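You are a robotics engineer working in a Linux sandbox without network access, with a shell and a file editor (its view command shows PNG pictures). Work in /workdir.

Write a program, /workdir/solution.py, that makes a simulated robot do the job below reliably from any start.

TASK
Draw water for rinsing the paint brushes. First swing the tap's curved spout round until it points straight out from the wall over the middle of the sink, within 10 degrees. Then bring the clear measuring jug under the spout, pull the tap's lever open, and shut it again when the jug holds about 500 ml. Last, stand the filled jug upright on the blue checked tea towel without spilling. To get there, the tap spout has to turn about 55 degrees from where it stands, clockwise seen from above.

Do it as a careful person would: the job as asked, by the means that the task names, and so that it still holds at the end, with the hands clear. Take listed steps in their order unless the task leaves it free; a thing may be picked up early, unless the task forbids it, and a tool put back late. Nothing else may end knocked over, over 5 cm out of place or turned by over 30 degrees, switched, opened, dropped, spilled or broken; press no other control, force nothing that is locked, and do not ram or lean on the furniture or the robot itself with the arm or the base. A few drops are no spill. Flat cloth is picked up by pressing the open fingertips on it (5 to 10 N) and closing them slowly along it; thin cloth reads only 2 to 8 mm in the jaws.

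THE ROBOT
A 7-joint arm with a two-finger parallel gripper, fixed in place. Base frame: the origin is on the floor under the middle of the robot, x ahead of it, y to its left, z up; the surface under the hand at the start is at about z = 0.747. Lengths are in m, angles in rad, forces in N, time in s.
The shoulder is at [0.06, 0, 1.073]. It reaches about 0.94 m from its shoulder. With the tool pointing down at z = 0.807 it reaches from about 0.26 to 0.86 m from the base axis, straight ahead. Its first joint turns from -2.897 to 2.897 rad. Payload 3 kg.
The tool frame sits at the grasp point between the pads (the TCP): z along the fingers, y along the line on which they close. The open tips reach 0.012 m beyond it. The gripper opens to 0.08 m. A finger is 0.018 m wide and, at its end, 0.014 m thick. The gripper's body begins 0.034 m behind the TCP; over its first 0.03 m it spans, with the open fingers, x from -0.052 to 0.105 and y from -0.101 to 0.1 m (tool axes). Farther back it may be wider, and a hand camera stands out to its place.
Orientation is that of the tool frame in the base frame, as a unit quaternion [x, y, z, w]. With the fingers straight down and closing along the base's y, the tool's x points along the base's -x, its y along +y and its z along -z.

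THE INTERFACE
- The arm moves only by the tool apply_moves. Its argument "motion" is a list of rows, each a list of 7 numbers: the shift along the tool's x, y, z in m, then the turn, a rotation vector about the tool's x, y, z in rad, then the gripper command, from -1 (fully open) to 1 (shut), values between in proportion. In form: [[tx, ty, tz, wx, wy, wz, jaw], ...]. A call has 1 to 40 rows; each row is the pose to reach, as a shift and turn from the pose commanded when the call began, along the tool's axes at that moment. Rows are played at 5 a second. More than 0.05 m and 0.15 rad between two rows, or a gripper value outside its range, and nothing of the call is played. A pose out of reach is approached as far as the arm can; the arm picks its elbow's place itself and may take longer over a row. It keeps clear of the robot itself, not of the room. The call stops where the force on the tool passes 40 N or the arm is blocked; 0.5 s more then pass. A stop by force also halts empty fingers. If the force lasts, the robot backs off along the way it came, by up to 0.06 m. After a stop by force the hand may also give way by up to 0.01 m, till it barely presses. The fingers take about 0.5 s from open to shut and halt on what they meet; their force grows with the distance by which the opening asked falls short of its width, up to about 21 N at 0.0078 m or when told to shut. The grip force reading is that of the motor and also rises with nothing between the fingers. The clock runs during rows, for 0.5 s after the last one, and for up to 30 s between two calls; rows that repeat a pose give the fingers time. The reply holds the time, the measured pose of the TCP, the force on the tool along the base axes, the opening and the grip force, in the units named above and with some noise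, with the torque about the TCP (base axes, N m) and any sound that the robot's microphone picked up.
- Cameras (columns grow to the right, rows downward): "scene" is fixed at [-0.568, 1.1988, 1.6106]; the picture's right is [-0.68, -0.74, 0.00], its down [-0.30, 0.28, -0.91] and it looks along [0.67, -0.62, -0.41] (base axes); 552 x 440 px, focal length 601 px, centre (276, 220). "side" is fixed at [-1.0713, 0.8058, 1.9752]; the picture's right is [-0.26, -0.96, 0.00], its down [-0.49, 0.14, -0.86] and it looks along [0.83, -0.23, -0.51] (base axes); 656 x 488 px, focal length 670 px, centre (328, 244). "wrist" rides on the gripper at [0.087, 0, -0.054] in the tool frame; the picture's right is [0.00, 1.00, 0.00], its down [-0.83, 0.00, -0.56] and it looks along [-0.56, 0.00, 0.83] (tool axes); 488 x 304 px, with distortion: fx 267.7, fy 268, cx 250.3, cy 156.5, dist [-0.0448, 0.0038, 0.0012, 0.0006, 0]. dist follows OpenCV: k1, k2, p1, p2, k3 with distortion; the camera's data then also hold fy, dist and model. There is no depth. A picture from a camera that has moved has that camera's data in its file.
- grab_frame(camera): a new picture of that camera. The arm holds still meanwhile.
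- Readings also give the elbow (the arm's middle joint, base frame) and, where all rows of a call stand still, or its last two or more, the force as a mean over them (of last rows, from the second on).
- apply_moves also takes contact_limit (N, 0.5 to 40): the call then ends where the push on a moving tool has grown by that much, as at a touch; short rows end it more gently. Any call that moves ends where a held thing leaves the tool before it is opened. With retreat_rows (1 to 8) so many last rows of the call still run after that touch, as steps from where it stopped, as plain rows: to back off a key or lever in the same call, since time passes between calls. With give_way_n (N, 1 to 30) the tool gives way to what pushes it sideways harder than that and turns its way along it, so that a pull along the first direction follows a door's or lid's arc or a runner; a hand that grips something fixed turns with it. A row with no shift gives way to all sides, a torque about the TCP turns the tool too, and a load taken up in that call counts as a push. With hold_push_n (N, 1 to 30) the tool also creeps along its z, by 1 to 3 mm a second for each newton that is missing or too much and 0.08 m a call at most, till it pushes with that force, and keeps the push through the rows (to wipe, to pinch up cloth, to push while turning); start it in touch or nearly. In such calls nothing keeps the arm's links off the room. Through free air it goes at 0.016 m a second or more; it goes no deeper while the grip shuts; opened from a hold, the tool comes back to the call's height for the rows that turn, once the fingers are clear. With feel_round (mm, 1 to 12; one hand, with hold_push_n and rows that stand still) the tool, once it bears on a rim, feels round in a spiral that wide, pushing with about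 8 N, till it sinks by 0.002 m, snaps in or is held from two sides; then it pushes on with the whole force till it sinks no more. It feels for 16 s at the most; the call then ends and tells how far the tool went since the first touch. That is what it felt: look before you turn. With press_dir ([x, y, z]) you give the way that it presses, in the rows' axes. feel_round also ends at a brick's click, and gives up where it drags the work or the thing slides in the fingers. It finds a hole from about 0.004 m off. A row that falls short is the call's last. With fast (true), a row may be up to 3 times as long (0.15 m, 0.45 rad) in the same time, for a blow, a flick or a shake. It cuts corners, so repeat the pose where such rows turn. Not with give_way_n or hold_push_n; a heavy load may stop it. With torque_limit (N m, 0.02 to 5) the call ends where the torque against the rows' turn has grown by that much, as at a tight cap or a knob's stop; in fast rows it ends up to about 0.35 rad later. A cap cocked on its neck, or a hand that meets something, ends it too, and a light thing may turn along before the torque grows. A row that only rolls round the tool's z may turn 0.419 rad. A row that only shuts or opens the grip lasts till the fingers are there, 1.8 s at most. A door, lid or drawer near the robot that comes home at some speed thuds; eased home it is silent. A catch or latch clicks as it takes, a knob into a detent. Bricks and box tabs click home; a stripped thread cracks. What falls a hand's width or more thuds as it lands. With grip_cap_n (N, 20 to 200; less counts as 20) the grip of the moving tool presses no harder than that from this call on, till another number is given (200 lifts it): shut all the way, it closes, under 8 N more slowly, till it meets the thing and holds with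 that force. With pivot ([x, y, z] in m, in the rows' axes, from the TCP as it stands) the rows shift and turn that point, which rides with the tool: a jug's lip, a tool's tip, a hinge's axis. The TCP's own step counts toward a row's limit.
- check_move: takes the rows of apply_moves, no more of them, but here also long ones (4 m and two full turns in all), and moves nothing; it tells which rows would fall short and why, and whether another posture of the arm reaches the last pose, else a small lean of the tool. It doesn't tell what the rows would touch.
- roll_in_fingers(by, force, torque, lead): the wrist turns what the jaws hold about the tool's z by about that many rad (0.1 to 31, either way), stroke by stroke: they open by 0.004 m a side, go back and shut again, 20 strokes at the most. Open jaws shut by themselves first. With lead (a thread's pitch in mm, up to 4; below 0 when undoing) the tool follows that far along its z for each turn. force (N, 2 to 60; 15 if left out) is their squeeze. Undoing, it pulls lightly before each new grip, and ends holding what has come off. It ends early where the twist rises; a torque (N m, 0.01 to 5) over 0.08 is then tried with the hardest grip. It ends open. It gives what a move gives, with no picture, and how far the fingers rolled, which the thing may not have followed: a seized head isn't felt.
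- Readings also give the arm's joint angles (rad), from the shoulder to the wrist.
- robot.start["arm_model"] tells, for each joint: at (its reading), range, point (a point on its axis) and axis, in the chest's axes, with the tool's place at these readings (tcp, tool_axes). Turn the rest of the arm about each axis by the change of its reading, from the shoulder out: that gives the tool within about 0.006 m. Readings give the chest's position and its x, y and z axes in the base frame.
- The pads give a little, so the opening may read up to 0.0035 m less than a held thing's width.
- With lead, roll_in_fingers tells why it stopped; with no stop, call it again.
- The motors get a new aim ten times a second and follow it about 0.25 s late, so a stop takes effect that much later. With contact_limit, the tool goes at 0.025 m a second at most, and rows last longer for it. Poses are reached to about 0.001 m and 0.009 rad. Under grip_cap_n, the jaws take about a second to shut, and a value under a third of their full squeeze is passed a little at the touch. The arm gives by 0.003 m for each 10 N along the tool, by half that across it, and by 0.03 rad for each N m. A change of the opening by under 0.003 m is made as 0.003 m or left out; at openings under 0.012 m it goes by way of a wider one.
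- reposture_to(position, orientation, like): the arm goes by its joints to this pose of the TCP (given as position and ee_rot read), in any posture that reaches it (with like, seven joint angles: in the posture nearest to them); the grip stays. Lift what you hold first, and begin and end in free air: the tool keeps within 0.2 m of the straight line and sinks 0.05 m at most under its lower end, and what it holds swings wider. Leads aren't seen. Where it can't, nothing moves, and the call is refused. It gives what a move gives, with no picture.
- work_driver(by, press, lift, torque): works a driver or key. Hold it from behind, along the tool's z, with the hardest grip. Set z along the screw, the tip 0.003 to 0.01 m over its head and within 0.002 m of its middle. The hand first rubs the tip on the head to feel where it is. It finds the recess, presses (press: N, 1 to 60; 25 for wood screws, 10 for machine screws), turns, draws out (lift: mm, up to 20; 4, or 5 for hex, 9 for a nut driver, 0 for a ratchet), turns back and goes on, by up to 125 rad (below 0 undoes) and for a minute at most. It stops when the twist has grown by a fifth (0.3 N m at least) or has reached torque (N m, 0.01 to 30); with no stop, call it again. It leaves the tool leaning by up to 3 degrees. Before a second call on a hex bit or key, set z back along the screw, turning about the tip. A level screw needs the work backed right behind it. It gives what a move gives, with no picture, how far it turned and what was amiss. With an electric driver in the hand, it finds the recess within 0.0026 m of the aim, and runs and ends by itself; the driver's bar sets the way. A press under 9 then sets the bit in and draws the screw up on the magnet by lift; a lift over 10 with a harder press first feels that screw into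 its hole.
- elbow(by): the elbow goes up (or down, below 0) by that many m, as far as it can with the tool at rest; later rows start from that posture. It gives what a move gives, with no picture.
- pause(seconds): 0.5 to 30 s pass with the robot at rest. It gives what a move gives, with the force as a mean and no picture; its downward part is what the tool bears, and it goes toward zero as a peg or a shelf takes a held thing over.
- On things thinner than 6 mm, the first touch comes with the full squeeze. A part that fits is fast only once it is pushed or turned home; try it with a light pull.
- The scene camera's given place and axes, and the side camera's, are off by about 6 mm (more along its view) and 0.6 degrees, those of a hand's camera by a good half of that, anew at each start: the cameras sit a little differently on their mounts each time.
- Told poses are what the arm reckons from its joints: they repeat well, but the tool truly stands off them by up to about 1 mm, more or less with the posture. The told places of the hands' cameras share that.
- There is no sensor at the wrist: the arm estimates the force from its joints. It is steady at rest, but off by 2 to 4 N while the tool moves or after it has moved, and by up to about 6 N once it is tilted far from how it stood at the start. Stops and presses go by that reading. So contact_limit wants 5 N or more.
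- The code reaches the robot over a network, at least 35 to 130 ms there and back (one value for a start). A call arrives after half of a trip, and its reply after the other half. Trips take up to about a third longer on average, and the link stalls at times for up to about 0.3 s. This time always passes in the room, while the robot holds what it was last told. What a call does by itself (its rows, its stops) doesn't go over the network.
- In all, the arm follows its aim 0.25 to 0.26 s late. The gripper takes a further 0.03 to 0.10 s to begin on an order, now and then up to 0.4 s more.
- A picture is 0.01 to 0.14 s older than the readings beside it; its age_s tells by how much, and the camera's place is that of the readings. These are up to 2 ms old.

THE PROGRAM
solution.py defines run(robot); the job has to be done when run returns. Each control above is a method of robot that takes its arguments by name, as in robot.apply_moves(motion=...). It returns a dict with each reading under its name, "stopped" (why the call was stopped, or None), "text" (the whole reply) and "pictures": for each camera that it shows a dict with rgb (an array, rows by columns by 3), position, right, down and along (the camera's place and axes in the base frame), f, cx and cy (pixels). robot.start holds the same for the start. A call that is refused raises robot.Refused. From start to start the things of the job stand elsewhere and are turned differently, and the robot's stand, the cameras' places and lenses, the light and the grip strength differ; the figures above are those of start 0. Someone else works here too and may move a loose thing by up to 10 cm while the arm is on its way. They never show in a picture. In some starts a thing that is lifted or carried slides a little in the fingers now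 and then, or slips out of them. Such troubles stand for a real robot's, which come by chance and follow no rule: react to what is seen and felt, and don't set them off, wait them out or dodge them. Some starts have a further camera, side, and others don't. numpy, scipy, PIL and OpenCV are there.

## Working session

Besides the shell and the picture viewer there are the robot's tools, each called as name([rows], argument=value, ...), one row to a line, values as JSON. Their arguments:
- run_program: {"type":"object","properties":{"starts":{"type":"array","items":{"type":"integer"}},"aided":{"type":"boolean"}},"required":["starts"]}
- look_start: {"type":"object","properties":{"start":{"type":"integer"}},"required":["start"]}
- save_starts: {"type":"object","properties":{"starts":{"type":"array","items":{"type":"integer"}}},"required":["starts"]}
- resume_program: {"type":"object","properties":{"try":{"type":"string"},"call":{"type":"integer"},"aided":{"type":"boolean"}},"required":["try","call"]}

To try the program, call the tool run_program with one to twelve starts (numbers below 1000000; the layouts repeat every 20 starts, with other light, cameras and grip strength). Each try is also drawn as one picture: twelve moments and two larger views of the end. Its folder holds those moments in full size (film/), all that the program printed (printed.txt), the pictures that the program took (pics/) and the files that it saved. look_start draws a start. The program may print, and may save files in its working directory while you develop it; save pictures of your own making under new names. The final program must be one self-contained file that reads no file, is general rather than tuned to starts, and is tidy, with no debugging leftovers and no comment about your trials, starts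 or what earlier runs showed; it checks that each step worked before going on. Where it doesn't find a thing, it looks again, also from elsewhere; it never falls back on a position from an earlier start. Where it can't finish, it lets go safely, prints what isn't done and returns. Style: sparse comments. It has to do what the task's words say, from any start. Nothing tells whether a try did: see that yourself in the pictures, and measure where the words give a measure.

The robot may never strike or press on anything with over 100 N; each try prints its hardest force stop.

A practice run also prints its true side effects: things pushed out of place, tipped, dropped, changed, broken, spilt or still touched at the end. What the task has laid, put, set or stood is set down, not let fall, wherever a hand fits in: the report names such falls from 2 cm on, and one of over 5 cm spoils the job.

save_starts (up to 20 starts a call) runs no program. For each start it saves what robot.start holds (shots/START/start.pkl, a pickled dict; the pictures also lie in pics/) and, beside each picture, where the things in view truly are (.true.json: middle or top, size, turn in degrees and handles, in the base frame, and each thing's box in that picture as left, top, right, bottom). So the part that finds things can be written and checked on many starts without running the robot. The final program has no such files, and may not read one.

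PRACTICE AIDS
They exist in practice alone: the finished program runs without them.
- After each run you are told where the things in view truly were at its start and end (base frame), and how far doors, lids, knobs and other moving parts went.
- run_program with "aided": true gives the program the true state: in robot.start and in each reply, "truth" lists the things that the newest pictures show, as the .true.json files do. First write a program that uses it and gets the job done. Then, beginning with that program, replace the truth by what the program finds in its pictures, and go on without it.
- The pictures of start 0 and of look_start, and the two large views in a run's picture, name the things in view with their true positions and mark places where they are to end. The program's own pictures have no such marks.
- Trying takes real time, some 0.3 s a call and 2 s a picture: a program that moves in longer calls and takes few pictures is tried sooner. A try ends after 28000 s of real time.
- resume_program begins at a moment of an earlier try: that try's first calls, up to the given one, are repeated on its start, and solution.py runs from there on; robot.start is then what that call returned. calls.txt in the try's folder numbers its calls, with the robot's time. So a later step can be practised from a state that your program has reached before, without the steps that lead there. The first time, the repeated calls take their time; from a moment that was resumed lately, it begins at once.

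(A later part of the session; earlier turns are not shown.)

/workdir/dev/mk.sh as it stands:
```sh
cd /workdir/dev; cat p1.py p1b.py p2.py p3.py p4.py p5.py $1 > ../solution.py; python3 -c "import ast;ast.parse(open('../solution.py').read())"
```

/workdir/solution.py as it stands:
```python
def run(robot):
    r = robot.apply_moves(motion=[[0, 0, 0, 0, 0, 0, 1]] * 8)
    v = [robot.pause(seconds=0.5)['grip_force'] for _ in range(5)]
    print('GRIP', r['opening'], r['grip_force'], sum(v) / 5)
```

```bash
cd /workdir/dev; sh mk.sh; wc /workdir/solution.py; cat /workdir/solution.py | sed -n 1,400p
```

```text
 1230  6674 56539 /workdir/solution.py
"""Draw about 500 ml of water into the measuring jug and stand the jug on the tea towel.

Planning is done in the bench frame: origin on the worktop under the tap's axis,
x toward the wall, y to the left, z up. A pose is a pair (position, rotation matrix).
"""
from contextlib import suppress

import cv2
import numpy as np
from numpy import cos, pi, radians, sin
from numpy.linalg import norm
from scipy.optimize import least_squares
from scipy.spatial.transform import Rotation
from scipy.stats import theilslopes

X, Y, Z = np.eye(3)

# Shapes of the fittings, the jug and the hand, in metres.
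WORKTOP_HEIGHT = 0.91
WALL_X, FRONT_X = 0.07, -0.555
SINK_EDGE = (-0.459, 0.050, 0.268, 0.015)  # near x, far x, half width, corner radius
BASIN_EDGE = (-0.419, -0.052, 0.230, 0.045)
DRAIN, DRAIN_RADIUS = np.array([-0.197, 0.0, -0.17]), 0.030
SPOUT_BEND, SPOUT_RISE, OUTLET_Z, SPOUT_RADIUS = 0.095, 0.257, 0.21, 0.011
LEVER_HUB, LEVER_GRIP, LEVER_RADIUS = np.array([0.0, -0.058, 0.052]), np.array([0.0, -0.065, 0.138]), 0.005
JUG_HEIGHT, JUG_FOOT, JUG_RIM, JUG_WALL = 0.145, 0.05, 0.06, 0.002
SCALE_Z, SCALE_ML = (0.003, 0.0355, 0.0665, 0.094, 0.12), (0, 250, 500, 750, 1000)
PAD_SIDE, PAD_THICK, PAD_TIP, PAD_ROOT = 0.009, 0.009, 0.0088, -0.009
CAMERA_AT, CAMERA_DIP = np.array([0.087, 0.0, -0.054]), radians(55.8)
PADS_IN_CAMERA = np.array([0.0, 0.03, 0.096])
HANDLE = ((0.062, 0.131), (0.08, 0.131), (0.093, 0.125), (0.0995, 0.11), (0.0995, 0.085),
          (0.0985, 0.06), (0.0965, 0.035))


def level_dir(angle):
    return np.stack([cos(angle), sin(angle), np.zeros_like(angle)], -1)


def bearing_of(vector):
    return np.arctan2(vector[..., 1], vector[..., 0])


def turn(vector):
    return Rotation.from_rotvec(vector).as_matrix()


def turn_vector(rotation):
    return Rotation.from_matrix(rotation).as_rotvec()


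def wrap(angle):
    return (angle + pi) % (2 * pi) - pi


def unit(v):
    return v / (norm(v, axis=-1, keepdims=True) + 1e-12)


# ---------------------------------------------------------------- pictures

def sample(image, pixels):
    """Bilinear values of an image at pixel positions of any shape."""
    flat = np.clip(pixels.reshape(-1, 2) - 0.5, -9, 9999).astype(np.float32)
    grid = np.pad(flat, ((0, -len(flat) % 512), (0, 0))).reshape(-1, 512, 2)
    values = cv2.remap(image, grid, None, cv2.INTER_LINEAR)
    return values.reshape(grid.size // 2, -1)[:len(flat)].reshape(pixels.shape[:-1] + image.shape[2:])


class Picture:
    """A picture with its camera model and its brightness slopes."""

    def __init__(self, raw):
        self.rgb = np.asarray(raw["rgb"], np.float32)
        self.eye = np.array(raw["position"], float)
        self.axes = Rotation.from_matrix(np.array([raw["right"], raw["down"], raw["along"]]).T).as_matrix()
        self.focal = np.array([raw["f"], raw.get("fy", raw["f"])])
        self.centre = np.array([raw["cx"], raw["cy"]])
        self.lens = raw.get("dist", np.zeros(5))
        self.free = np.zeros(self.rgb.shape[:2], np.float32)
        self.free[3:-3, 3:-3] = 1
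        self.grey = self.rgb.mean(2)
        blue = np.log(cv2.GaussianBlur(self.rgb, (0, 0), 0.8) + 5) @ [-1, 0, 1]
        self.blue = np.float32(blue - np.median(blue))
        self._slopes = {}

    def move(self, shift, rotation):
        self.eye, self.axes = shift + rotation @ self.eye, rotation @ self.axes
        return self

    def pixel(self, points):
        return self.pixel_of_ray((points - self.eye) @ self.axes)

    def pixel_of_ray(self, ray):
        depth = np.maximum(ray[..., 2], 1e-3)
        x, y = np.clip(ray[..., 0] / depth, -2, 2), np.clip(ray[..., 1] / depth, -2, 2)
        k1, k2, p1, p2, k3 = self.lens
        r2 = x * x + y * y
        gain = 1 + r2 * (k1 + r2 * (k2 + r2 * k3)) + 1e3 * (ray[..., 2] < 1e-3)
        flat = np.stack([x * gain + 2 * p1 * x * y + p2 * (r2 + 2 * x * x),
                         y * gain + 2 * p2 * x * y + p1 * (r2 + 2 * y * y)], -1)
        return self.centre + self.focal * flat

    def slopes(self, blur):
        """The brightness gradient in units of the picture's own grain."""
        if blur not in self._slopes:
            smooth = cv2.GaussianBlur(self.grey, (0, 0), blur)
            slope = np.dstack(np.gradient(smooth)[::-1])
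            grain = 2.5 * np.percentile(norm(slope, axis=2), 30) + 0.15
            self._slopes[blur] = (slope / grain * self.free[..., None]).astype(np.float32)
        return self._slopes[blur]

    def trace(self, outline):
        """Pixels and unit normals of an outline, given as points and tangents."""
        points, tangents = outline
        pixels = self.pixel(points)
        along = unit(self.pixel(points + 1e-3 * tangents) - pixels)
        return pixels, along[..., ::-1] * [1, -1]

    def agreement(self, outline, blur=1.0):
        """For each point, 1 where an edge runs along the outline, about 0 on blank or cluttered ground."""
        pixels, normals = self.trace(outline)
        slope = sample(self.slopes(blur), pixels)
        power = (slope ** 2).sum(-1)
        return (2 * (slope * normals).sum(-1) ** 2 - power) / (power + 1)

    def snap(self, outline, reach):
        """The nearest clear edge across each outline point: pixels, normals and weights."""
        pixels, normals = self.trace(outline)
        steps = np.arange(-reach, reach + 0.01, 0.25)
        slope = sample(self.slopes(0.8), pixels[:, None] + steps[:, None] * normals[:, None])
        across = np.abs((slope * normals[:, None]).sum(-1))
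        clean = np.maximum(0, 2 * across ** 2 - (slope ** 2).sum(-1))
        best = np.argmax(clean ** 0.25 * np.exp(-0.5 * (steps / reach) ** 2), 1)
        rows = np.arange(len(best))
        weight = clean[rows, best] / ((slope[rows, best] ** 2).sum(-1) + 1) * (np.abs(steps[best]) < reach)
        return pixels + steps[best, None] * normals, normals, weight


def fit(pictures, outline_of, guess, spread, reaches):
    """Parameters near the guess for which outline_of(parameters, picture) lies on the pictures' edges."""
    guess = params = np.array(guess, float)
    for reach in reaches:
        edges = [picture.snap(outline_of(params, picture), reach) for picture in pictures]

        def misfit(p):
            gaps = [((picture.pixel(outline_of(p, picture)[0]) - pixels) * normals).sum(1) * weight
                    for picture, (pixels, normals, weight) in zip(pictures, edges)]
            return np.concatenate(gaps + [(p - guess) / spread])

        params = least_squares(misfit, params, x_scale=spread, loss="cauchy", f_scale=reach / 3, max_nfev=12).x
    return params


# ---------------------------------------------------------------- outlines

def join(*outlines):
    return tuple(np.concatenate(part, -2) for part in zip(*outlines))


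def placed(outline, shift, yaw=0.0):
    rotation = turn(yaw * Z)
    return outline[0] @ rotation.T + shift, outline[1] @ rotation.T


def segment(start, end, count):
    start, end = np.array(start, float), np.array(end, float)
    share = (np.arange(count)[:, None] + 0.5) / count
    return start + share * (end - start), np.tile(unit(end - start), (count, 1))


def ring(radius, z, angles):
    return radius * level_dir(angles) + z * Z, level_dir(angles + pi / 2)


def rounded_box(near, far, half, corner, z, gap):
    corners = [(far, half), (near, half), (near, -half), (far, -half)]
    parts = []
    for k, (a, b) in enumerate(zip(corners, corners[1:] + corners[:1])):
        a, b = np.array([*a, z]), np.array([*b, z])
        along = unit(b - a)
        parts.append(segment(a + corner * along, b - corner * along, int(norm(b - a) / gap)))
        middle = a + corner * (along + np.cross(Z, along))
        parts.append(placed(ring(corner, 0, pi / 2 * (k + np.array([0.25, 0.75]))), middle))
    return join(*parts)


def sink_outline(gap):
    return join(rounded_box(*SINK_EDGE, 0.001, gap), rounded_box(*BASIN_EDGE, 0.001, gap))


def tube(line, eye, radius, radius_y=None):
    """Both silhouettes of a tube along a polyline; with radius_y it is oval and lies in the x-z plane."""
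    points, tangents = (line[1:] + line[:-1]) / 2, unit(np.diff(line, axis=0))
    out = unit(np.cross(tangents, points - eye))
    half = np.array([radius, radius_y or radius, radius])
    out = half * unit(half * out)
    return join((points + out, tangents), (points - out, tangents))


def spout_point(swing, bend):
    """A point on the spout's middle line; bend runs from 0 above the outlet to pi at the riser."""
    return (SPOUT_BEND * (1 + cos(bend)))[..., None] * level_dir(pi + swing) \
        + (SPOUT_RISE + SPOUT_BEND * sin(bend))[..., None] * Z


def spout_line(swing):
    arc = spout_point(swing, np.linspace(0, pi, 26))
    return np.vstack([np.linspace(arc[0] + (OUTLET_Z - SPOUT_RISE) * Z, arc[0], 5)[:-1], arc,
                      np.linspace(arc[-1], 0.1 * Z, 14)[1:]])


def lever_line(tilt):
    rod = np.linspace(0.25, 1.25, 12)[:, None] * (LEVER_GRIP - LEVER_HUB)
    return LEVER_HUB + rod @ turn(-tilt * Y).T


def jug_radius(z):
    return JUG_FOOT + (JUG_RIM - JUG_FOOT) * z / JUG_HEIGHT


def jug_sides(feet, eye, count):
    offset = eye - feet
    bearing, distance = bearing_of(offset)[..., None], norm(offset[..., :2], axis=-1, keepdims=True)
    spread = np.arccos(np.minimum(1, jug_radius(offset[..., 2:]) / (distance + 1e-9)))
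    z = np.tile(np.linspace(0.015, JUG_HEIGHT - 0.01, count), 2)
    out = level_dir(bearing + spread * np.repeat([1, -1], count))
    return (feet[..., None, :] + jug_radius(z)[:, None] * out + z[:, None] * Z,
            Z + (JUG_RIM - JUG_FOOT) / JUG_HEIGHT * out)


def jug_rim(count, lip=1.0):
    angles = np.linspace(0, 2 * pi, count + 1) + [[0], [0.01]]
    points = (JUG_RIM - 0.0005 + lip * 0.0095 * np.exp(-((angles - pi) / 0.37) ** 2))[..., None] * level_dir(angles)
    return points[0, 1:] + JUG_HEIGHT * Z, unit(points[1, 1:] - points[0, 1:])


def jug_body(feet, eye, yaw=None, count=36):
    """Rim, foot and sides of upright jugs standing at feet; the lip only if yaw is known."""
    rim = jug_rim(count, 0.0) if yaw is None else placed(jug_rim(count), 0, yaw)
    points, tangents = join(rim, ring(JUG_FOOT - 0.001, 0.002, np.linspace(0, 2 * pi, count * 2 // 3, False)))
    points = points + feet[..., None, :]
    return join((points, np.broadcast_to(tangents, points.shape)), jug_sides(feet, eye, count // 3))


def jug_handle(foot, yaw, eye):
    knots = np.array(HANDLE)
    share = np.linspace(0, len(knots) - 1, 22)
    line = np.stack([np.interp(share, range(len(knots)), knots[:, 0]), 0 * share,
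                     np.interp(share, range(len(knots)), knots[:, 1])], -1)
    return placed(tube(line, (eye - foot) @ turn(yaw * Z), 0.0048, 0.01), foot, yaw)


def grid(*ranges):
    return np.stack(np.meshgrid(*ranges, indexing="ij"), -1).reshape(-1, len(ranges))


def mask_fingers(picture, pose, opening):
    for side in (-1, 1):
        for (y0, y1), (z0, z1) in (((-0.002, 0.016), (-0.011, 0.0105)), ((0.002, 0.029), (-0.04, -0.009))):
            box = grid([-0.012, 0.012], side * (opening / 2 + np.array([y0, y1])), [z0, z1])
            hull = cv2.convexHull(np.int32(picture.pixel(pose[0] + box @ pose[1].T)))
            cv2.fillConvexPoly(picture.free, hull, 0)


# ---------------------------------------------------------------- finding things

def find_mount_error(raw, pose, opening):
    """How the hand camera truly sits, as a shift and turn in its own axes, from where it sees the finger pads."""
    picture = Picture(raw)
    back = opening / 2 + PAD_THICK
    edges, inward = [], []
    for side in (-1, 1):
        edges += [segment([PAD_SIDE, side * (back - 0.0015), PAD_TIP], [PAD_SIDE, side * (back - 0.007), PAD_TIP], 8),
                  segment([PAD_SIDE, side * back, PAD_TIP - 0.002], [PAD_SIDE, side * back, PAD_ROOT + 0.002], 12)]
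        inward += [-Z] * 8 + [-side * Y] * 12
    points, tangents = join(*edges)
    to_camera = pose[1].T @ picture.axes
    points = points @ to_camera + (pose[0] - picture.eye) @ picture.axes
    tangents, inward = tangents @ to_camera, 0.0007 * np.array(inward) @ to_camera
    picture.eye, picture.axes = np.zeros(3), np.eye(3)

    across = np.arange(-0.0098, 0.01, 0.0007)
    shifts = grid(across, across, across[::2])
    light = np.log(picture.grey + 8)
    inside, outside = (sample(light, picture.pixel(points + shifts[:, None] + k * inward)) for k in (1, -1))
    contrast = np.minimum(outside - inside, 1.0).mean(1)
    if contrast.max() < 0.4:
        return None
    found = fit([picture], lambda p, _: (points @ turn(p[3:]).T + p[:3], tangents),
                [*shifts[contrast.argmax()], 0, 0, 0], np.array([0.003] * 3 + [0.002] * 3), (3, 2))
    return found[:3], turn(found[3:])


def search_sink(pictures):
    """The sink's place and heading in the base frame, roughly, with a score."""
    cell, span = 0.006, 1.5
    axis = np.arange(-span, span, cell)
    ground = grid(axis, axis, [WORKTOP_HEIGHT]).reshape(len(axis), len(axis), 3)
    field = 0
    for picture in pictures:
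        pixels = picture.pixel(ground)
        flat = cv2.GaussianBlur(sample(np.log(cv2.GaussianBlur(picture.grey, (0, 0), 1) + 10), pixels), (0, 0), 0.8)
        dx, dy = np.gradient(flat)
        seen = cv2.erode(sample(picture.free, pixels), np.ones((5, 5))) / (dx * dx + dy * dy + 0.02 ** 2)
        field = field + np.dstack([(dx * dx - dy * dy) * seen, 2 * dx * dy * seen])
    field = np.fft.rfft2(cv2.GaussianBlur(field, (0, 0), 1.2), axes=(0, 1))
    outline, best = sink_outline(0.006), (-1, None, None)
    for yaw in radians(np.arange(-180, 180, 2.0)):
        points, tangents = placed(outline, 0, yaw)
        stamp = np.zeros((len(axis), len(axis), 2), np.float32)
        tx, ty = tangents[:, 0], tangents[:, 1]
        stamp[tuple(np.round(-points[:, :2] / cell).astype(int).T)] = np.stack([ty * ty - tx * tx, -2 * tx * ty], -1)
        score = np.fft.irfft2((field * np.fft.rfft2(stamp, axes=(0, 1))).sum(2)) / len(points)
        score[ground @ level_dir(yaw) < -FRONT_X] = 0  # the robot stands in front of the worktop
        peak = np.unravel_index(score.argmax(), score.shape)
        best = max(best, (score[peak], ground[peak], yaw), key=lambda item: item[0])
    return best


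def tube_match(picture, line, radius, margin):
    """How well a tube shows along a line: edges on both flanks, none just outside."""
    flanks, outside = (picture.agreement(tube(line, picture.eye, r), 0.8).mean() for r in (radius, radius + margin))
    return flanks - 0.5 * outside


def find_swing(pictures):
    """The spout's angle from straight out, counter-clockwise, or None."""
    swings = radians(np.arange(-100, 100, 0.5))
    scores = np.mean([[tube_match(picture, spout_line(swing)[:22], SPOUT_RADIUS - 0.001, 0.007) for swing in swings]
                      for picture in pictures], 0)
    return swings[np.argmax(scores)] if max(scores) > 0.15 else None


def tipped_about_pads(outline, picture, tip):
    """The outline as a camera would see it that is tipped by a little, yet sees the pads where it did."""
    pads = picture.eye + picture.axes @ PADS_IN_CAMERA
    rotation = turn(picture.axes @ [*tip, 0])
    return (outline[0] - pads) @ rotation.T + pads, outline[1] @ rotation.T


def fit_bench(pictures, swing=None):
    """Corrections to the bench frame (shift, yaw) and the camera (tip), and how well the sink then matches."""
    sink = sink_outline(0.015)
    drain = placed(ring(DRAIN_RADIUS, 0, np.linspace(0, 2 * pi, 24, False)), DRAIN)

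    def outline_of(p, picture):
        parts = [sink, drain]
        if swing is not None:
            parts.append(tube(spout_line(p[6]), picture.eye, SPOUT_RADIUS - 0.001))
        return tipped_about_pads(placed(join(*parts), p[:3], p[3]), picture, p[4:6])

    start = np.r_[np.zeros(6), swing or 0.0]
    if swing is None:
        steps = np.arange(-0.045, 0.046, 0.005)
        shifts, best = grid(steps, steps, [0]), -9
        for yaw in radians(np.arange(-4, 4.1, 1)):
            points, tangents = placed(sink, 0, yaw)
            scores = sum(picture.agreement((points + shifts[:, None], tangents), 1.5).mean(1) for picture in pictures)
            if scores.max() > best:
                best, start[:3], start[3] = scores.max(), shifts[scores.argmax()], yaw
    spread = np.array([0.01, 0.01, 0.003, 0.02, 0.001, 0.001, 0.05])
    found = fit(pictures, outline_of, start, spread, (5, 3, 2) if swing is None else (2.5, 2))
    match = np.mean([picture.agreement(outline_of(found, picture)).mean() for picture in pictures])
    return found[:3], found[3], turn([*found[4:6], 0]), match


def find_lever(picture):
    """How far aside of its measured place the shut lever shows from close by; no shift if that is unclear."""
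    shifts = np.arange(-0.012, 0.0121, 0.0005)[:, None] * unit(np.cross(Z, LEVER_GRIP - picture.eye))
    scores = [tube_match(picture, lever_line(0)[1:] + shift, LEVER_RADIUS, 0.003) for shift in shifts]
    return shifts[np.argmax(scores)] * (max(scores) > 0.45)


def in_basin(points):
    near, far, half, _ = BASIN_EDGE
    return np.minimum(np.minimum(points[..., 0] - near, far - points[..., 0]), half - np.abs(points[..., 1]))


def standing_places(xs, ys):
    """Places in that range where the jug can stand, on the worktop or on the basin's floor."""
    feet = grid(xs, ys, [0.0])
    inside = in_basin(feet)
    feet[inside > 0, 2] = DRAIN[2]
    on_bench = (feet[:, 0] > FRONT_X) & (feet[:, 0] < WALL_X - JUG_FOOT)
    return feet[on_bench & ((inside > JUG_FOOT - 0.005) | (inside < 0))]


def jug_match(picture, feet, count=48, blur=1.0):
    """Edges along the jug's outline count for it; the towel's full blue inside, which it would veil, counts against."""
    outline = jug_body(feet, picture.eye, count=count)
    inside = 0.75 * outline[0][..., ::2, :] + 0.25 * (feet[..., None, :] + 0.07 * Z)
    bare_towel = sample(picture.blue, picture.pixel(inside)) > 0.6
    return picture.agreement(outline, blur).mean(-1) - 0.8 * bare_towel.mean(-1)


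def find_jug(picture, near=None, radius=0.13):
    """The jug's foot and how well it matches, round a place or anywhere on the bench."""
    if near is None:
        step, feet = 0.006, standing_places(np.arange(FRONT_X, WALL_X, 0.006), np.arange(-0.9, 0.9, 0.006))
    else:
```

```bash
sed -n 400,820p /workdir/solution.py
```

```text
    else:
        step = 0.003
        feet = standing_places(*(c + np.arange(-radius, radius + 1e-6, step) for c in near[:2]))
    best = (None, -1.0)
    if not len(feet):
        return best
    rough = np.concatenate([jug_match(picture, part, 24, 1.4) for part in np.array_split(feet, len(feet) // 3000 + 1)])
    for _ in range(6):
        steps = np.linspace(-step, step, 7)
        close = feet[rough.argmax()] + grid(steps, steps, [-0.003, 0, 0.003, 0.006])
        scores = jug_match(picture, close)
        best = max(best, (close[scores.argmax()], scores.max()), key=lambda item: item[1])
        rough[norm(feet - feet[rough.argmax()], axis=1) < 0.015] = -9
    return best


def find_handle(pictures, foot):
    """The direction of the jug's handle, from the handle itself, the lip and the red scale."""
    yaws = radians(np.arange(0, 360, 2.0))
    scores = np.zeros(len(yaws))
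    marks = grid(radians(np.arange(-86, -70, 2.0)), SCALE_Z[1:])
    marks = jug_radius(marks[:, 1:]) * level_dir(marks[:, 0]) + marks[:, 1:] * Z
    for picture in pictures:
        red = cv2.GaussianBlur((picture.rgb[..., 0] - picture.rgb[..., 1]) / (picture.grey + 20), (0, 0), 1)
        red = np.clip((red - cv2.blur(red, (15, 15))) / 0.06, 0, 1) * picture.free
        for k, yaw in enumerate(yaws):
            scores[k] += picture.agreement(jug_handle(foot, yaw, picture.eye)).mean()
            scores[k] += 2 * picture.agreement(placed(jug_rim(90), foot, yaw)).mean()
            scores[k] += 0.5 * sample(red, picture.pixel(foot + marks @ turn(yaw * Z).T)).mean()
    return yaws[scores.argmax()]


def fit_jug(picture, foot, yaw):
    return fit([picture], lambda p, _: jug_body(p, picture.eye, yaw, 72), foot, np.full(3, 0.003), (3, 2))


def pad_is_veiled(picture, pose):
    """Whether the jug's wall greys the pad inside it, as it does only while the pinch is deep."""
    face = grid([PAD_SIDE], np.linspace(0.0035, 0.009, 8), np.linspace(-0.007, 0.007, 12))
    pads = pose[0] + np.array([face, face * [1, -1, 1]]) @ pose[1].T
    shades = np.median(sample(picture.grey, picture.pixel(pads)), axis=1)
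    return shades.max() > 1.22 * shades.min()


def find_towel(picture):
    """The middle and the area of the towel, as far as it shows."""
    cell = 0.004
    xs, ys = np.arange(FRONT_X - 0.02, WALL_X, cell), np.arange(-1.1, 1.1, cell)
    ground = grid(xs, ys, [0.004]).reshape(len(xs), len(ys), 3)
    pixels = picture.pixel(ground)
    rgb = sample(picture.rgb, pixels) / np.median(picture.rgb / (picture.grey[..., None] + 1), (0, 1))
    blue = (rgb[..., 2] > 1.35 * rgb[..., 0] + 4) & (rgb[..., 2] > 1.12 * rgb[..., 1])
    blue = np.uint8(blue & (sample(picture.free, pixels) > 0.9))
    blue = cv2.morphologyEx(cv2.morphologyEx(blue, cv2.MORPH_OPEN, np.ones((2, 2))), cv2.MORPH_CLOSE, np.ones((7, 7)))
    patches = cv2.findContours(blue, cv2.RETR_EXTERNAL, cv2.CHAIN_APPROX_SIMPLE)[0]
    if not patches:
        return None, 0.0
    cloth = cv2.fillConvexPoly(np.zeros_like(blue), cv2.convexHull(max(patches, key=cv2.contourArea)), 1) > 0
    return ground[cloth].mean(0), cloth.sum() * cell ** 2


def find_bottle(pictures):
    """Where the spray bottle stands, from the space that shows orange in two pictures, or None."""
    space = grid(np.arange(FRONT_X, WALL_X, 0.008), np.arange(-1.0, 1.0, 0.008), np.arange(0.02, 0.27, 0.008))
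    space = space[in_basin(space) < -0.03]
    votes = 0
    for picture in pictures:
        red, green, blue = np.moveaxis(picture.rgb, 2, 0)
        orange = cv2.dilate(np.float32((red > 1.55 * green) & (red > 2.3 * blue) & (red > 60)), np.ones((3, 3)))
        votes = votes + (sample(orange * picture.free, picture.pixel(space)) > 0.5)
    hits = space[votes >= 2]
    return np.median(hits, 0) * [1, 1, 0] if len(hits) >= 5 else None


def find_volume(picture, foot):
    """Millilitres in the jug, from the height at which the water's tint ends on the near and the far wall."""
    heights = np.arange(0, JUG_HEIGHT, 0.0005)
    around = bearing_of(picture.eye - foot) + np.r_[np.linspace(-1.1, 1.1, 60), np.linspace(2, 2 * pi - 2, 60)]
    wall = foot + (jug_radius(heights) - JUG_WALL)[:, None, None] * level_dir(around) + heights[:, None, None] * Z
    tint = np.float32(np.log(sample(picture.rgb, picture.pixel(wall)) + 5) @ [-1, 0.5, 0.5])
    unmarked = cv2.erode(np.float32(cv2.blur(tint, (3, 3)) > np.median(tint) - 0.09), np.ones((23, 3)))
    step = unmarked * cv2.filter2D(tint, -1, np.r_[np.ones(8), 0, -np.ones(8)][:, None] / 8)
    near, far = (step[:, half].sum(1) / (unmarked[:, half].sum(1) + 10) for half in (slice(60), slice(60, None)))
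    high = far.argmax()
    low = np.argmin(near + (np.abs(heights - heights[high] + 0.003) > 0.007))
    if far[high] - near[low] < 0.025:
        return 0.0
    return np.interp((heights[high] + heights[low]) / 2, SCALE_Z, SCALE_ML)


# ---------------------------------------------------------------- the arm

# Hand, camera, sensor box, flange grip, cable and wrist as boxes in the tool frame (low and high corner).
HAND_BOXES = np.array([
    [[-0.03, -0.102, -0.10], [0.03, 0.102, -0.034]], [[0.0, -0.02, -0.085], [0.106, 0.02, -0.036]],
    [[-0.054, -0.022, -0.085], [0.0, 0.022, -0.036]], [[-0.034, -0.092, -0.145], [0.034, 0.0, -0.10]],
    [[-0.01, 0.0, -0.125], [0.01, 0.102, -0.10]], [[-0.047, -0.047, -0.30], [0.047, 0.047, -0.10]]])
# Wrist and forearm as balls: along the wrist's cross axis, back along the forearm, radius.
LIMB_BALLS = np.array([[-0.02, 0, 0.052], [0.02, 0, 0.052], [0.07, 0, 0.052], [0.085, 0.05, 0.04], [0.085, 0.1, 0.04],
                       [0.085, 0.15, 0.04], [0.04, 0.2, 0.05], [0, 0.25, 0.065], [0, 0.32, 0.065]])
CORNERS = grid([0, 1], [0, 1], [0, 1])
FINGERS_DOWN = np.diag([-1.0, 1.0, -1.0])
WIDE = 0.08
LEVER_HEADING = radians(42)
# Ways round an obstacle: how far back and up, and from which end of the way.
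DETOURS = [(back, up, stops) for stops in (slice(0, 1), slice(1, 2), slice(0, 2))
           for back, up in ((0.07, 0.05), (0.0, 0.1), (0.12, 0.0), (0.14, 0.12), (0.05, 0.2))]


class Unfinished(Exception):
    """The job cannot go on."""


def hand(heading, lean=0.0):
    """The tool's rotation with its camera looking toward heading and its fingers leaning that way."""
    return turn(heading * Z) @ turn(-lean * Y) @ FINGERS_DOWN


def viewpoint(target, heading, dip, distance):
    """The pose from which the hand camera looks at target; heading and dip are in degrees."""
    heading, dip = radians(heading), radians(dip)
    rotation = hand(heading, CAMERA_DIP - dip)
    return target - distance * (cos(dip) * level_dir(heading) - sin(dip) * Z) - rotation @ CAMERA_AT, rotation


def shifted(pose, shift):
    return pose[0] + shift, pose[1]


def backed(pose, distance):
    return shifted(pose, -distance * pose[1][:, 2])


def compose(frame, pose):
    return frame[0] + frame[1] @ pose[0], frame[1] @ pose[1]


def inverse(pose):
    return -pose[0] @ pose[1], pose[1].T


def upright(foot, bearing):
    return np.array(foot, float), turn(bearing * Z)


def spout_grip(swing):
    return spout_point(swing, np.array(radians(50))), hand(0.6 * swing, radians(40))


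def lever_grip(tilt):
    pulled = turn(-tilt * Y)
    return LEVER_HUB + pulled @ (LEVER_GRIP - LEVER_HUB), pulled @ hand(LEVER_HEADING, radians(68))


def lever_push(tilt):
    """The pose in which the shut fingertips touch the front of the lever."""
    rotation = lever_grip(0)[1]
    rod = lever_grip(tilt)[0] - LEVER_RADIUS * level_dir(LEVER_HEADING) - 0.003 * X
    return rod - rotation @ [-PAD_SIDE, 0, PAD_TIP], rotation


def rim_grip(side, lean):
    """The pose that pinches the jug's wall, in a frame at its foot whose x points to the pinch."""
    z = JUG_HEIGHT - min(0.027, 0.034 * cos(lean) - 0.03 * sin(lean) - 0.003)
    taper = turn((JUG_RIM - JUG_FOOT) / JUG_HEIGHT * Y)
    return (jug_radius(z) - JUG_WALL / 2) * X + z * Z, taper @ hand(side * pi / 2, lean)


def between(start, end, step, sweep=0.12):
    """Poses from start to end that set off and arrive gently."""
    rotation = turn_vector(end[1] @ start[1].T)
    count = int(1.25 * max(norm(end[0] - start[0]) / step, norm(rotation) / sweep)) + 1
    speed = np.minimum(1, 5 / count * np.minimum(np.arange(count) + 0.5, count - 0.5 - np.arange(count)))
    return [(start[0] + share * (end[0] - start[0]), turn(share * rotation) @ start[1])
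            for share in np.cumsum(speed) / speed.sum()]


def through(poses, step, sweep=0.12):
    return [pose for start, end in zip(poses, poses[1:]) for pose in between(start, end, step, sweep)]


class Room:
    """What the hand has to keep clear of: wall, worktop, basin, and named things made of balls."""

    def __init__(self):
        self.things = {}
        self.put("basin", rounded_box(*BASIN_EDGE, 0, 0.015)[0], 0.002)

    def put(self, name, centres, radius):
        self.things[name] = np.column_stack([centres, np.full(len(centres), radius)])

    def put_spout(self, *swings):
        self.put("spout", np.vstack([spout_line(swing) for swing in swings] + [lever_line(0)]), SPOUT_RADIUS)

    def put_jug(self, foot, yaw):
        hoops = [ring(jug_radius(z), z, np.linspace(0, 2 * pi, 30))[0] for z in (0.143, 0.1, 0.05)]
        self.put("jug", foot + np.vstack(hoops), 0.002)
        self.put("handle", foot + np.array([r * level_dir(yaw) + (z - 0.005) * Z for r, z in HANDLE]), 0.01)

    def clearance(self, pose, opening=WIDE, ignore=()):
        half = opening / 2 + 0.022
        boxes = np.vstack([HAND_BOXES, [[[-0.01, -half, -0.034], [0.01, half, 0.01]]]])
        balls = np.vstack([balls for name, balls in self.things.items() if name not in ignore])
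        local = ((balls[:, :3] - pose[0]) @ pose[1])[:, None]
        gaps = norm(np.maximum(0, np.maximum(boxes[:, 0] - local, local - boxes[:, 1])), axis=2) - balls[:, 3:]
        corners = pose[0] + (boxes[:, :1] + CORNERS * (boxes[:, 1:] - boxes[:, :1])).reshape(-1, 3) @ pose[1].T
        ground = np.maximum(corners[:, 2], np.minimum(in_basin(corners), corners[:, 2] - DRAIN[2]))
        return min(gaps.min(), ground.min(), WALL_X - corners[:, 0].max())

    def clearance_of_balls(self, centres, radii):
        balls = np.vstack(list(self.things.values()))
        gaps = norm(balls[:, None, :3] - centres, axis=2) - balls[:, 3:]
        return (np.minimum(gaps.min(0), WALL_X - centres[:, 0]) - radii).min()


class Arm:
    """The robot, driven in a work frame: the base frame at first, later the bench frame."""

    def __init__(self, robot, room):
        self.robot, self.room, self.reading = robot, room, robot.start
        self.origin, self.basis = np.zeros(3), np.eye(3)
        self.mount = np.zeros(3), np.eye(3)
        self.jaw = WIDE
        self.aim = self.measured()
        model, chest = robot.start["arm_model"], np.array(robot.start["chest axes"]).T
        self.zero, (self.low, self.high) = np.array(model["at"]), np.array(model["range"]).T
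        self.axes = unit(np.array(model["axis"]) @ chest.T)
        self.points = np.array(model["point"] + [model["tcp"]]) @ chest.T + robot.start["chest position"]
        self.tool = Rotation.from_matrix(chest @ np.array(model["tool_axes"]).T).as_matrix()

    def measured(self):
        return np.array(self.reading["position"], float), Rotation.from_quat(self.reading["ee_rot"]).as_matrix()

    def to_base(self, pose):
        return compose((self.origin, self.basis), pose)

    def to_work(self, pose):
        return compose(inverse((self.origin, self.basis)), pose)

    @property
    def pose(self):
        return self.to_work(self.aim)

    @property
    def shoulder(self):
        return (self.points[1] - self.origin) @ self.basis

    @property
    def opening(self):
        return self.reading["opening"]

    @property
    def clock(self):
        return self.reading["clock"]

    def forward(self, joints):
        """The tool's pose, the joints' axes and a point on each, in the base frame."""
        rotation, shift, axes, points = np.eye(3), np.zeros(3), [], []
        for axis, point, joint in zip(self.axes, self.points, turn(self.axes * (joints - self.zero)[:, None])):
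            axes.append(rotation @ axis)
            points.append(rotation @ point + shift)
            shift, rotation = shift + rotation @ (point - joint @ point), rotation @ joint
        return (rotation @ self.points[7] + shift, rotation @ self.tool), np.array(axes), np.array(points)

    def clearance(self, joints, opening=WIDE, ignore=()):
        """How far hand, wrist and forearm keep from the room in a posture; a missing posture has none."""
        if joints is None:
            return -np.inf
        pose, axes, points = self.forward(joints)
        limbs = points[5] + LIMB_BALLS[:, :2] @ [axes[5], -axes[4]]
        return min(self.room.clearance(self.to_work(pose), opening, ignore),
                   self.room.clearance_of_balls((limbs - self.origin) @ self.basis, LIMB_BALLS[:, 2]))

    def posture(self, pose):
        """Joint angles for a pose with the elbow up and room to spare in every joint, or None."""
        position, rotation = self.to_base(pose)
        bearing = bearing_of(position - self.points[1])
        roll = wrap(bearing - np.arctan2(-rotation[0, 1], rotation[1, 1]) + 0.8) - 0.8
        low, high = self.low + 0.08, self.high - 0.08
        low[3] = 0.62  # short of full stretch
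        joints = np.clip([bearing, 0, 0, 1.8, 0, 1.3, roll], low, high)
        for _ in range(30):
            (now, facing), axes, points = self.forward(joints)
            miss = np.r_[position - now, 0.3 * turn_vector(rotation @ facing.T)]
            if norm(miss) < 5e-4:
                return joints
            jacobian = np.hstack([np.cross(axes, now - points), 0.3 * axes]).T
            jacobian[:, 2] = 0
            step = jacobian.T @ np.linalg.solve(jacobian @ jacobian.T + 1e-4 * np.eye(6), miss)
            joints = np.clip(joints + step * min(1, 0.4 / np.abs(step).max()), low, high)
        return None

    def shoot(self, camera="wrist"):
        raw = self.robot.grab_frame(camera=camera)["pictures"][camera]
        return raw, self.measured() if camera == "wrist" else None, self.opening

    def develop(self, shot):
        """A shot as a picture in the work frame, with what is known by now of the hand camera's mount."""
        raw, pose, opening = shot
        picture = Picture(raw)
        if pose is not None:
            picture.axes = picture.axes @ self.mount[1].T
            picture.eye = picture.eye - picture.axes @ self.mount[0]
            mask_fingers(picture, pose, opening)
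        return picture.move(-self.origin @ self.basis, self.basis.T)

    def look(self, camera="wrist"):
        return self.develop(self.shoot(camera))

    def correct(self, shift, yaw, tip=np.eye(3)):
        self.origin, self.basis = self.origin + self.basis @ shift, self.basis @ turn(yaw * Z)
        self.mount = tip @ (self.mount[0] - PADS_IN_CAMERA) + PADS_IN_CAMERA, tip @ self.mount[1]

    def arrived(self, goal):
        """Whether the last call ran to its goal; if not, the robot now aims where it stands."""
        position, rotation = self.measured()
        there = (not self.reading["stopped"] and "out of reach" not in self.reading["text"]
                 and norm(position - goal[0]) < 0.012 and norm(turn_vector(rotation.T @ goal[1])) < 0.1)
        self.aim = goal if there else (position, rotation)
        return there

    def follow(self, poses, jaw=None, **options):
        self.jaw = self.jaw if jaw is None else jaw
        for first in range(0, len(poses), 40):
            goals = [self.to_base(pose) for pose in poses[first:first + 40]]
            position, rotation = self.aim
            rows = [np.r_[(p - position) @ rotation, turn_vector(rotation.T @ r), 1 - 2 * self.jaw / WIDE].tolist()
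                    for p, r in goals]
            self.reading = self.robot.apply_moves(motion=rows, **options)
            if not self.arrived(goals[-1]):
                return False
        return True

    def move(self, *poses, step=0.04, sweep=0.12, jaw=None, **options):
        return self.follow(through([self.pose, *poses], step, sweep), jaw, **options)

    def set_jaw(self, opening, rows=3):
        self.follow([self.pose] * rows, opening)

    def wait(self, seconds):
        self.reading = self.robot.pause(seconds=float(np.clip(seconds, 0.5, 30)))

    def swing_to(self, pose, joints):
        position, rotation = goal = self.to_base(pose)
        try:
            self.reading = self.robot.reposture_to(position=position.tolist(), like=joints.tolist(),
                                                   orientation=Rotation.from_matrix(rotation).as_quat().tolist())
        except self.robot.Refused:
            return self.move(pose)
        return self.arrived(goal)

    def find_way(self, pose, goal):
        """Poses and postures that lead to a goal, by way of places in the open if the direct way is too tight."""
        here, joints = self.pose, np.array(self.reading["joint angles"])

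        def room_on(*postures):
            return min(self.clearance(a + share * (b - a), self.jaw)
                       for a, b in zip(postures, postures[1:]) for share in np.linspace(0, 1, 16)[1:])

        need = min(0.03, 0.8 * self.clearance(joints, self.jaw), 0.8 * self.clearance(goal, self.jaw))
        best = room_on(joints, goal), []
        for back, up, stops in DETOURS:
            if best[0] >= need:
                break
            vias = [shifted(stop, [-back, 0, up]) for stop in (here, pose)][stops]
            postures = [self.posture(via) for via in vias]
            if all(posture is not None for posture in postures):
                detour = room_on(joints, *postures, goal), list(zip(vias, postures))
                best = max(best, detour, key=lambda item: item[0])
        return best[1] + [(pose, goal)] if best[0] > min(need, 0.004) else None

    def rise(self):
        """Take a low hand straight out into the open."""
        for back, up in ((0.08, 0.2), (0.0, 0.2), (0.15, 0.08)):
            way = between(self.pose, shifted(self.pose, [-back, 0, up]), 0.04)
            if self.pose[0][2] < 0.2 and all(self.room.clearance(pose, self.jaw) > 0.004 for pose in way):
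                self.follow(way)
                return True
        return False

    def travel(self, pose):
        """Go to a pose by the joints."""
        goal = self.posture(pose)
        if goal is None:
            return False
        way = self.find_way(pose, goal) or self.rise() and self.find_way(pose, goal)
        return bool(way) and all(self.swing_to(*stop) for stop in way)


# ---------------------------------------------------------------- the job

WANTED_ML, TOLERATED_ML = 500, 30
LIFT, HOVER, SLIDE = 0.045, 0.065, 0.022
TOWEL_AREA = 0.33 * 0.23
FULL_TILT, GENTLE_TILT, LEVER_PLAY = radians(28), radians(7), radians(2)
GENTLE_FLOW = 17.0  # ml per second, at most
WAY_TO_LEVER, SHUTTING_TIME = 5.0, 2.4  # seconds
SPOUT_ASIDE = radians(55)
WATCH = viewpoint(DRAIN + 0.07 * Z, 45, 34, 0.25)
BESIDE_TAP = np.array([-0.17, -0.17, 0.12]), hand(LEVER_HEADING, radians(60))

# Views as target, heading, dip and distance (close ones: dip and distance), and changes for a view out of reach.
TAP_VIEWS = [((-0.2, 0, 0), 0, 62, 0.54), ((-0.1, -0.03, 0.16), -35, 36, 0.46), ((-0.1, -0.05, 0.16), 25, 36, 0.46)]
SPOUT_VIEWS = [((-0.1, 0, 0.16), 0, 36, 0.46), ((-0.1, 0, 0.16), -30, 36, 0.46)]
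SURVEY_VIEWS = [((-0.22, 0.38, 0.04), 45, 55, 0.46), ((-0.25, 0.42, 0.04), 10, 66, 0.48),
                ((-0.24, 0, -0.08), 0, 62, 0.5), ((-0.3, 0.65, 0.04), 50, 50, 0.5),
                ((-0.25, -0.45, 0.04), -40, 55, 0.5)]
CLOSE_VIEWS = [(55, 0.3), (55, 0.31), (48, 0.34), (63, 0.34), (42, 0.3), (55, 0.42)]
VIEW_CHANGES = [(farther, steeper, rounder) for farther in (1, 1.2, 1.45, 0.85)
                for steeper in (0, -10, 10) for rounder in (0, -20, 20)]


class Job:
    def __init__(self, robot):
        self.room = Room()
        self.arm = Arm(robot, self.room)
        self.swing = None
        self.foot, self.yaw, self.sightings = None, 0.0, []
        self.doubted = np.full(3, np.inf)  # where the jug was missed from right above; a second sighting settles it
        self.hold = None  # while the jug is held: the hand's pose in the frame of rim_grip
        self.tilt = 0.0  # how far the lever may stand open
```

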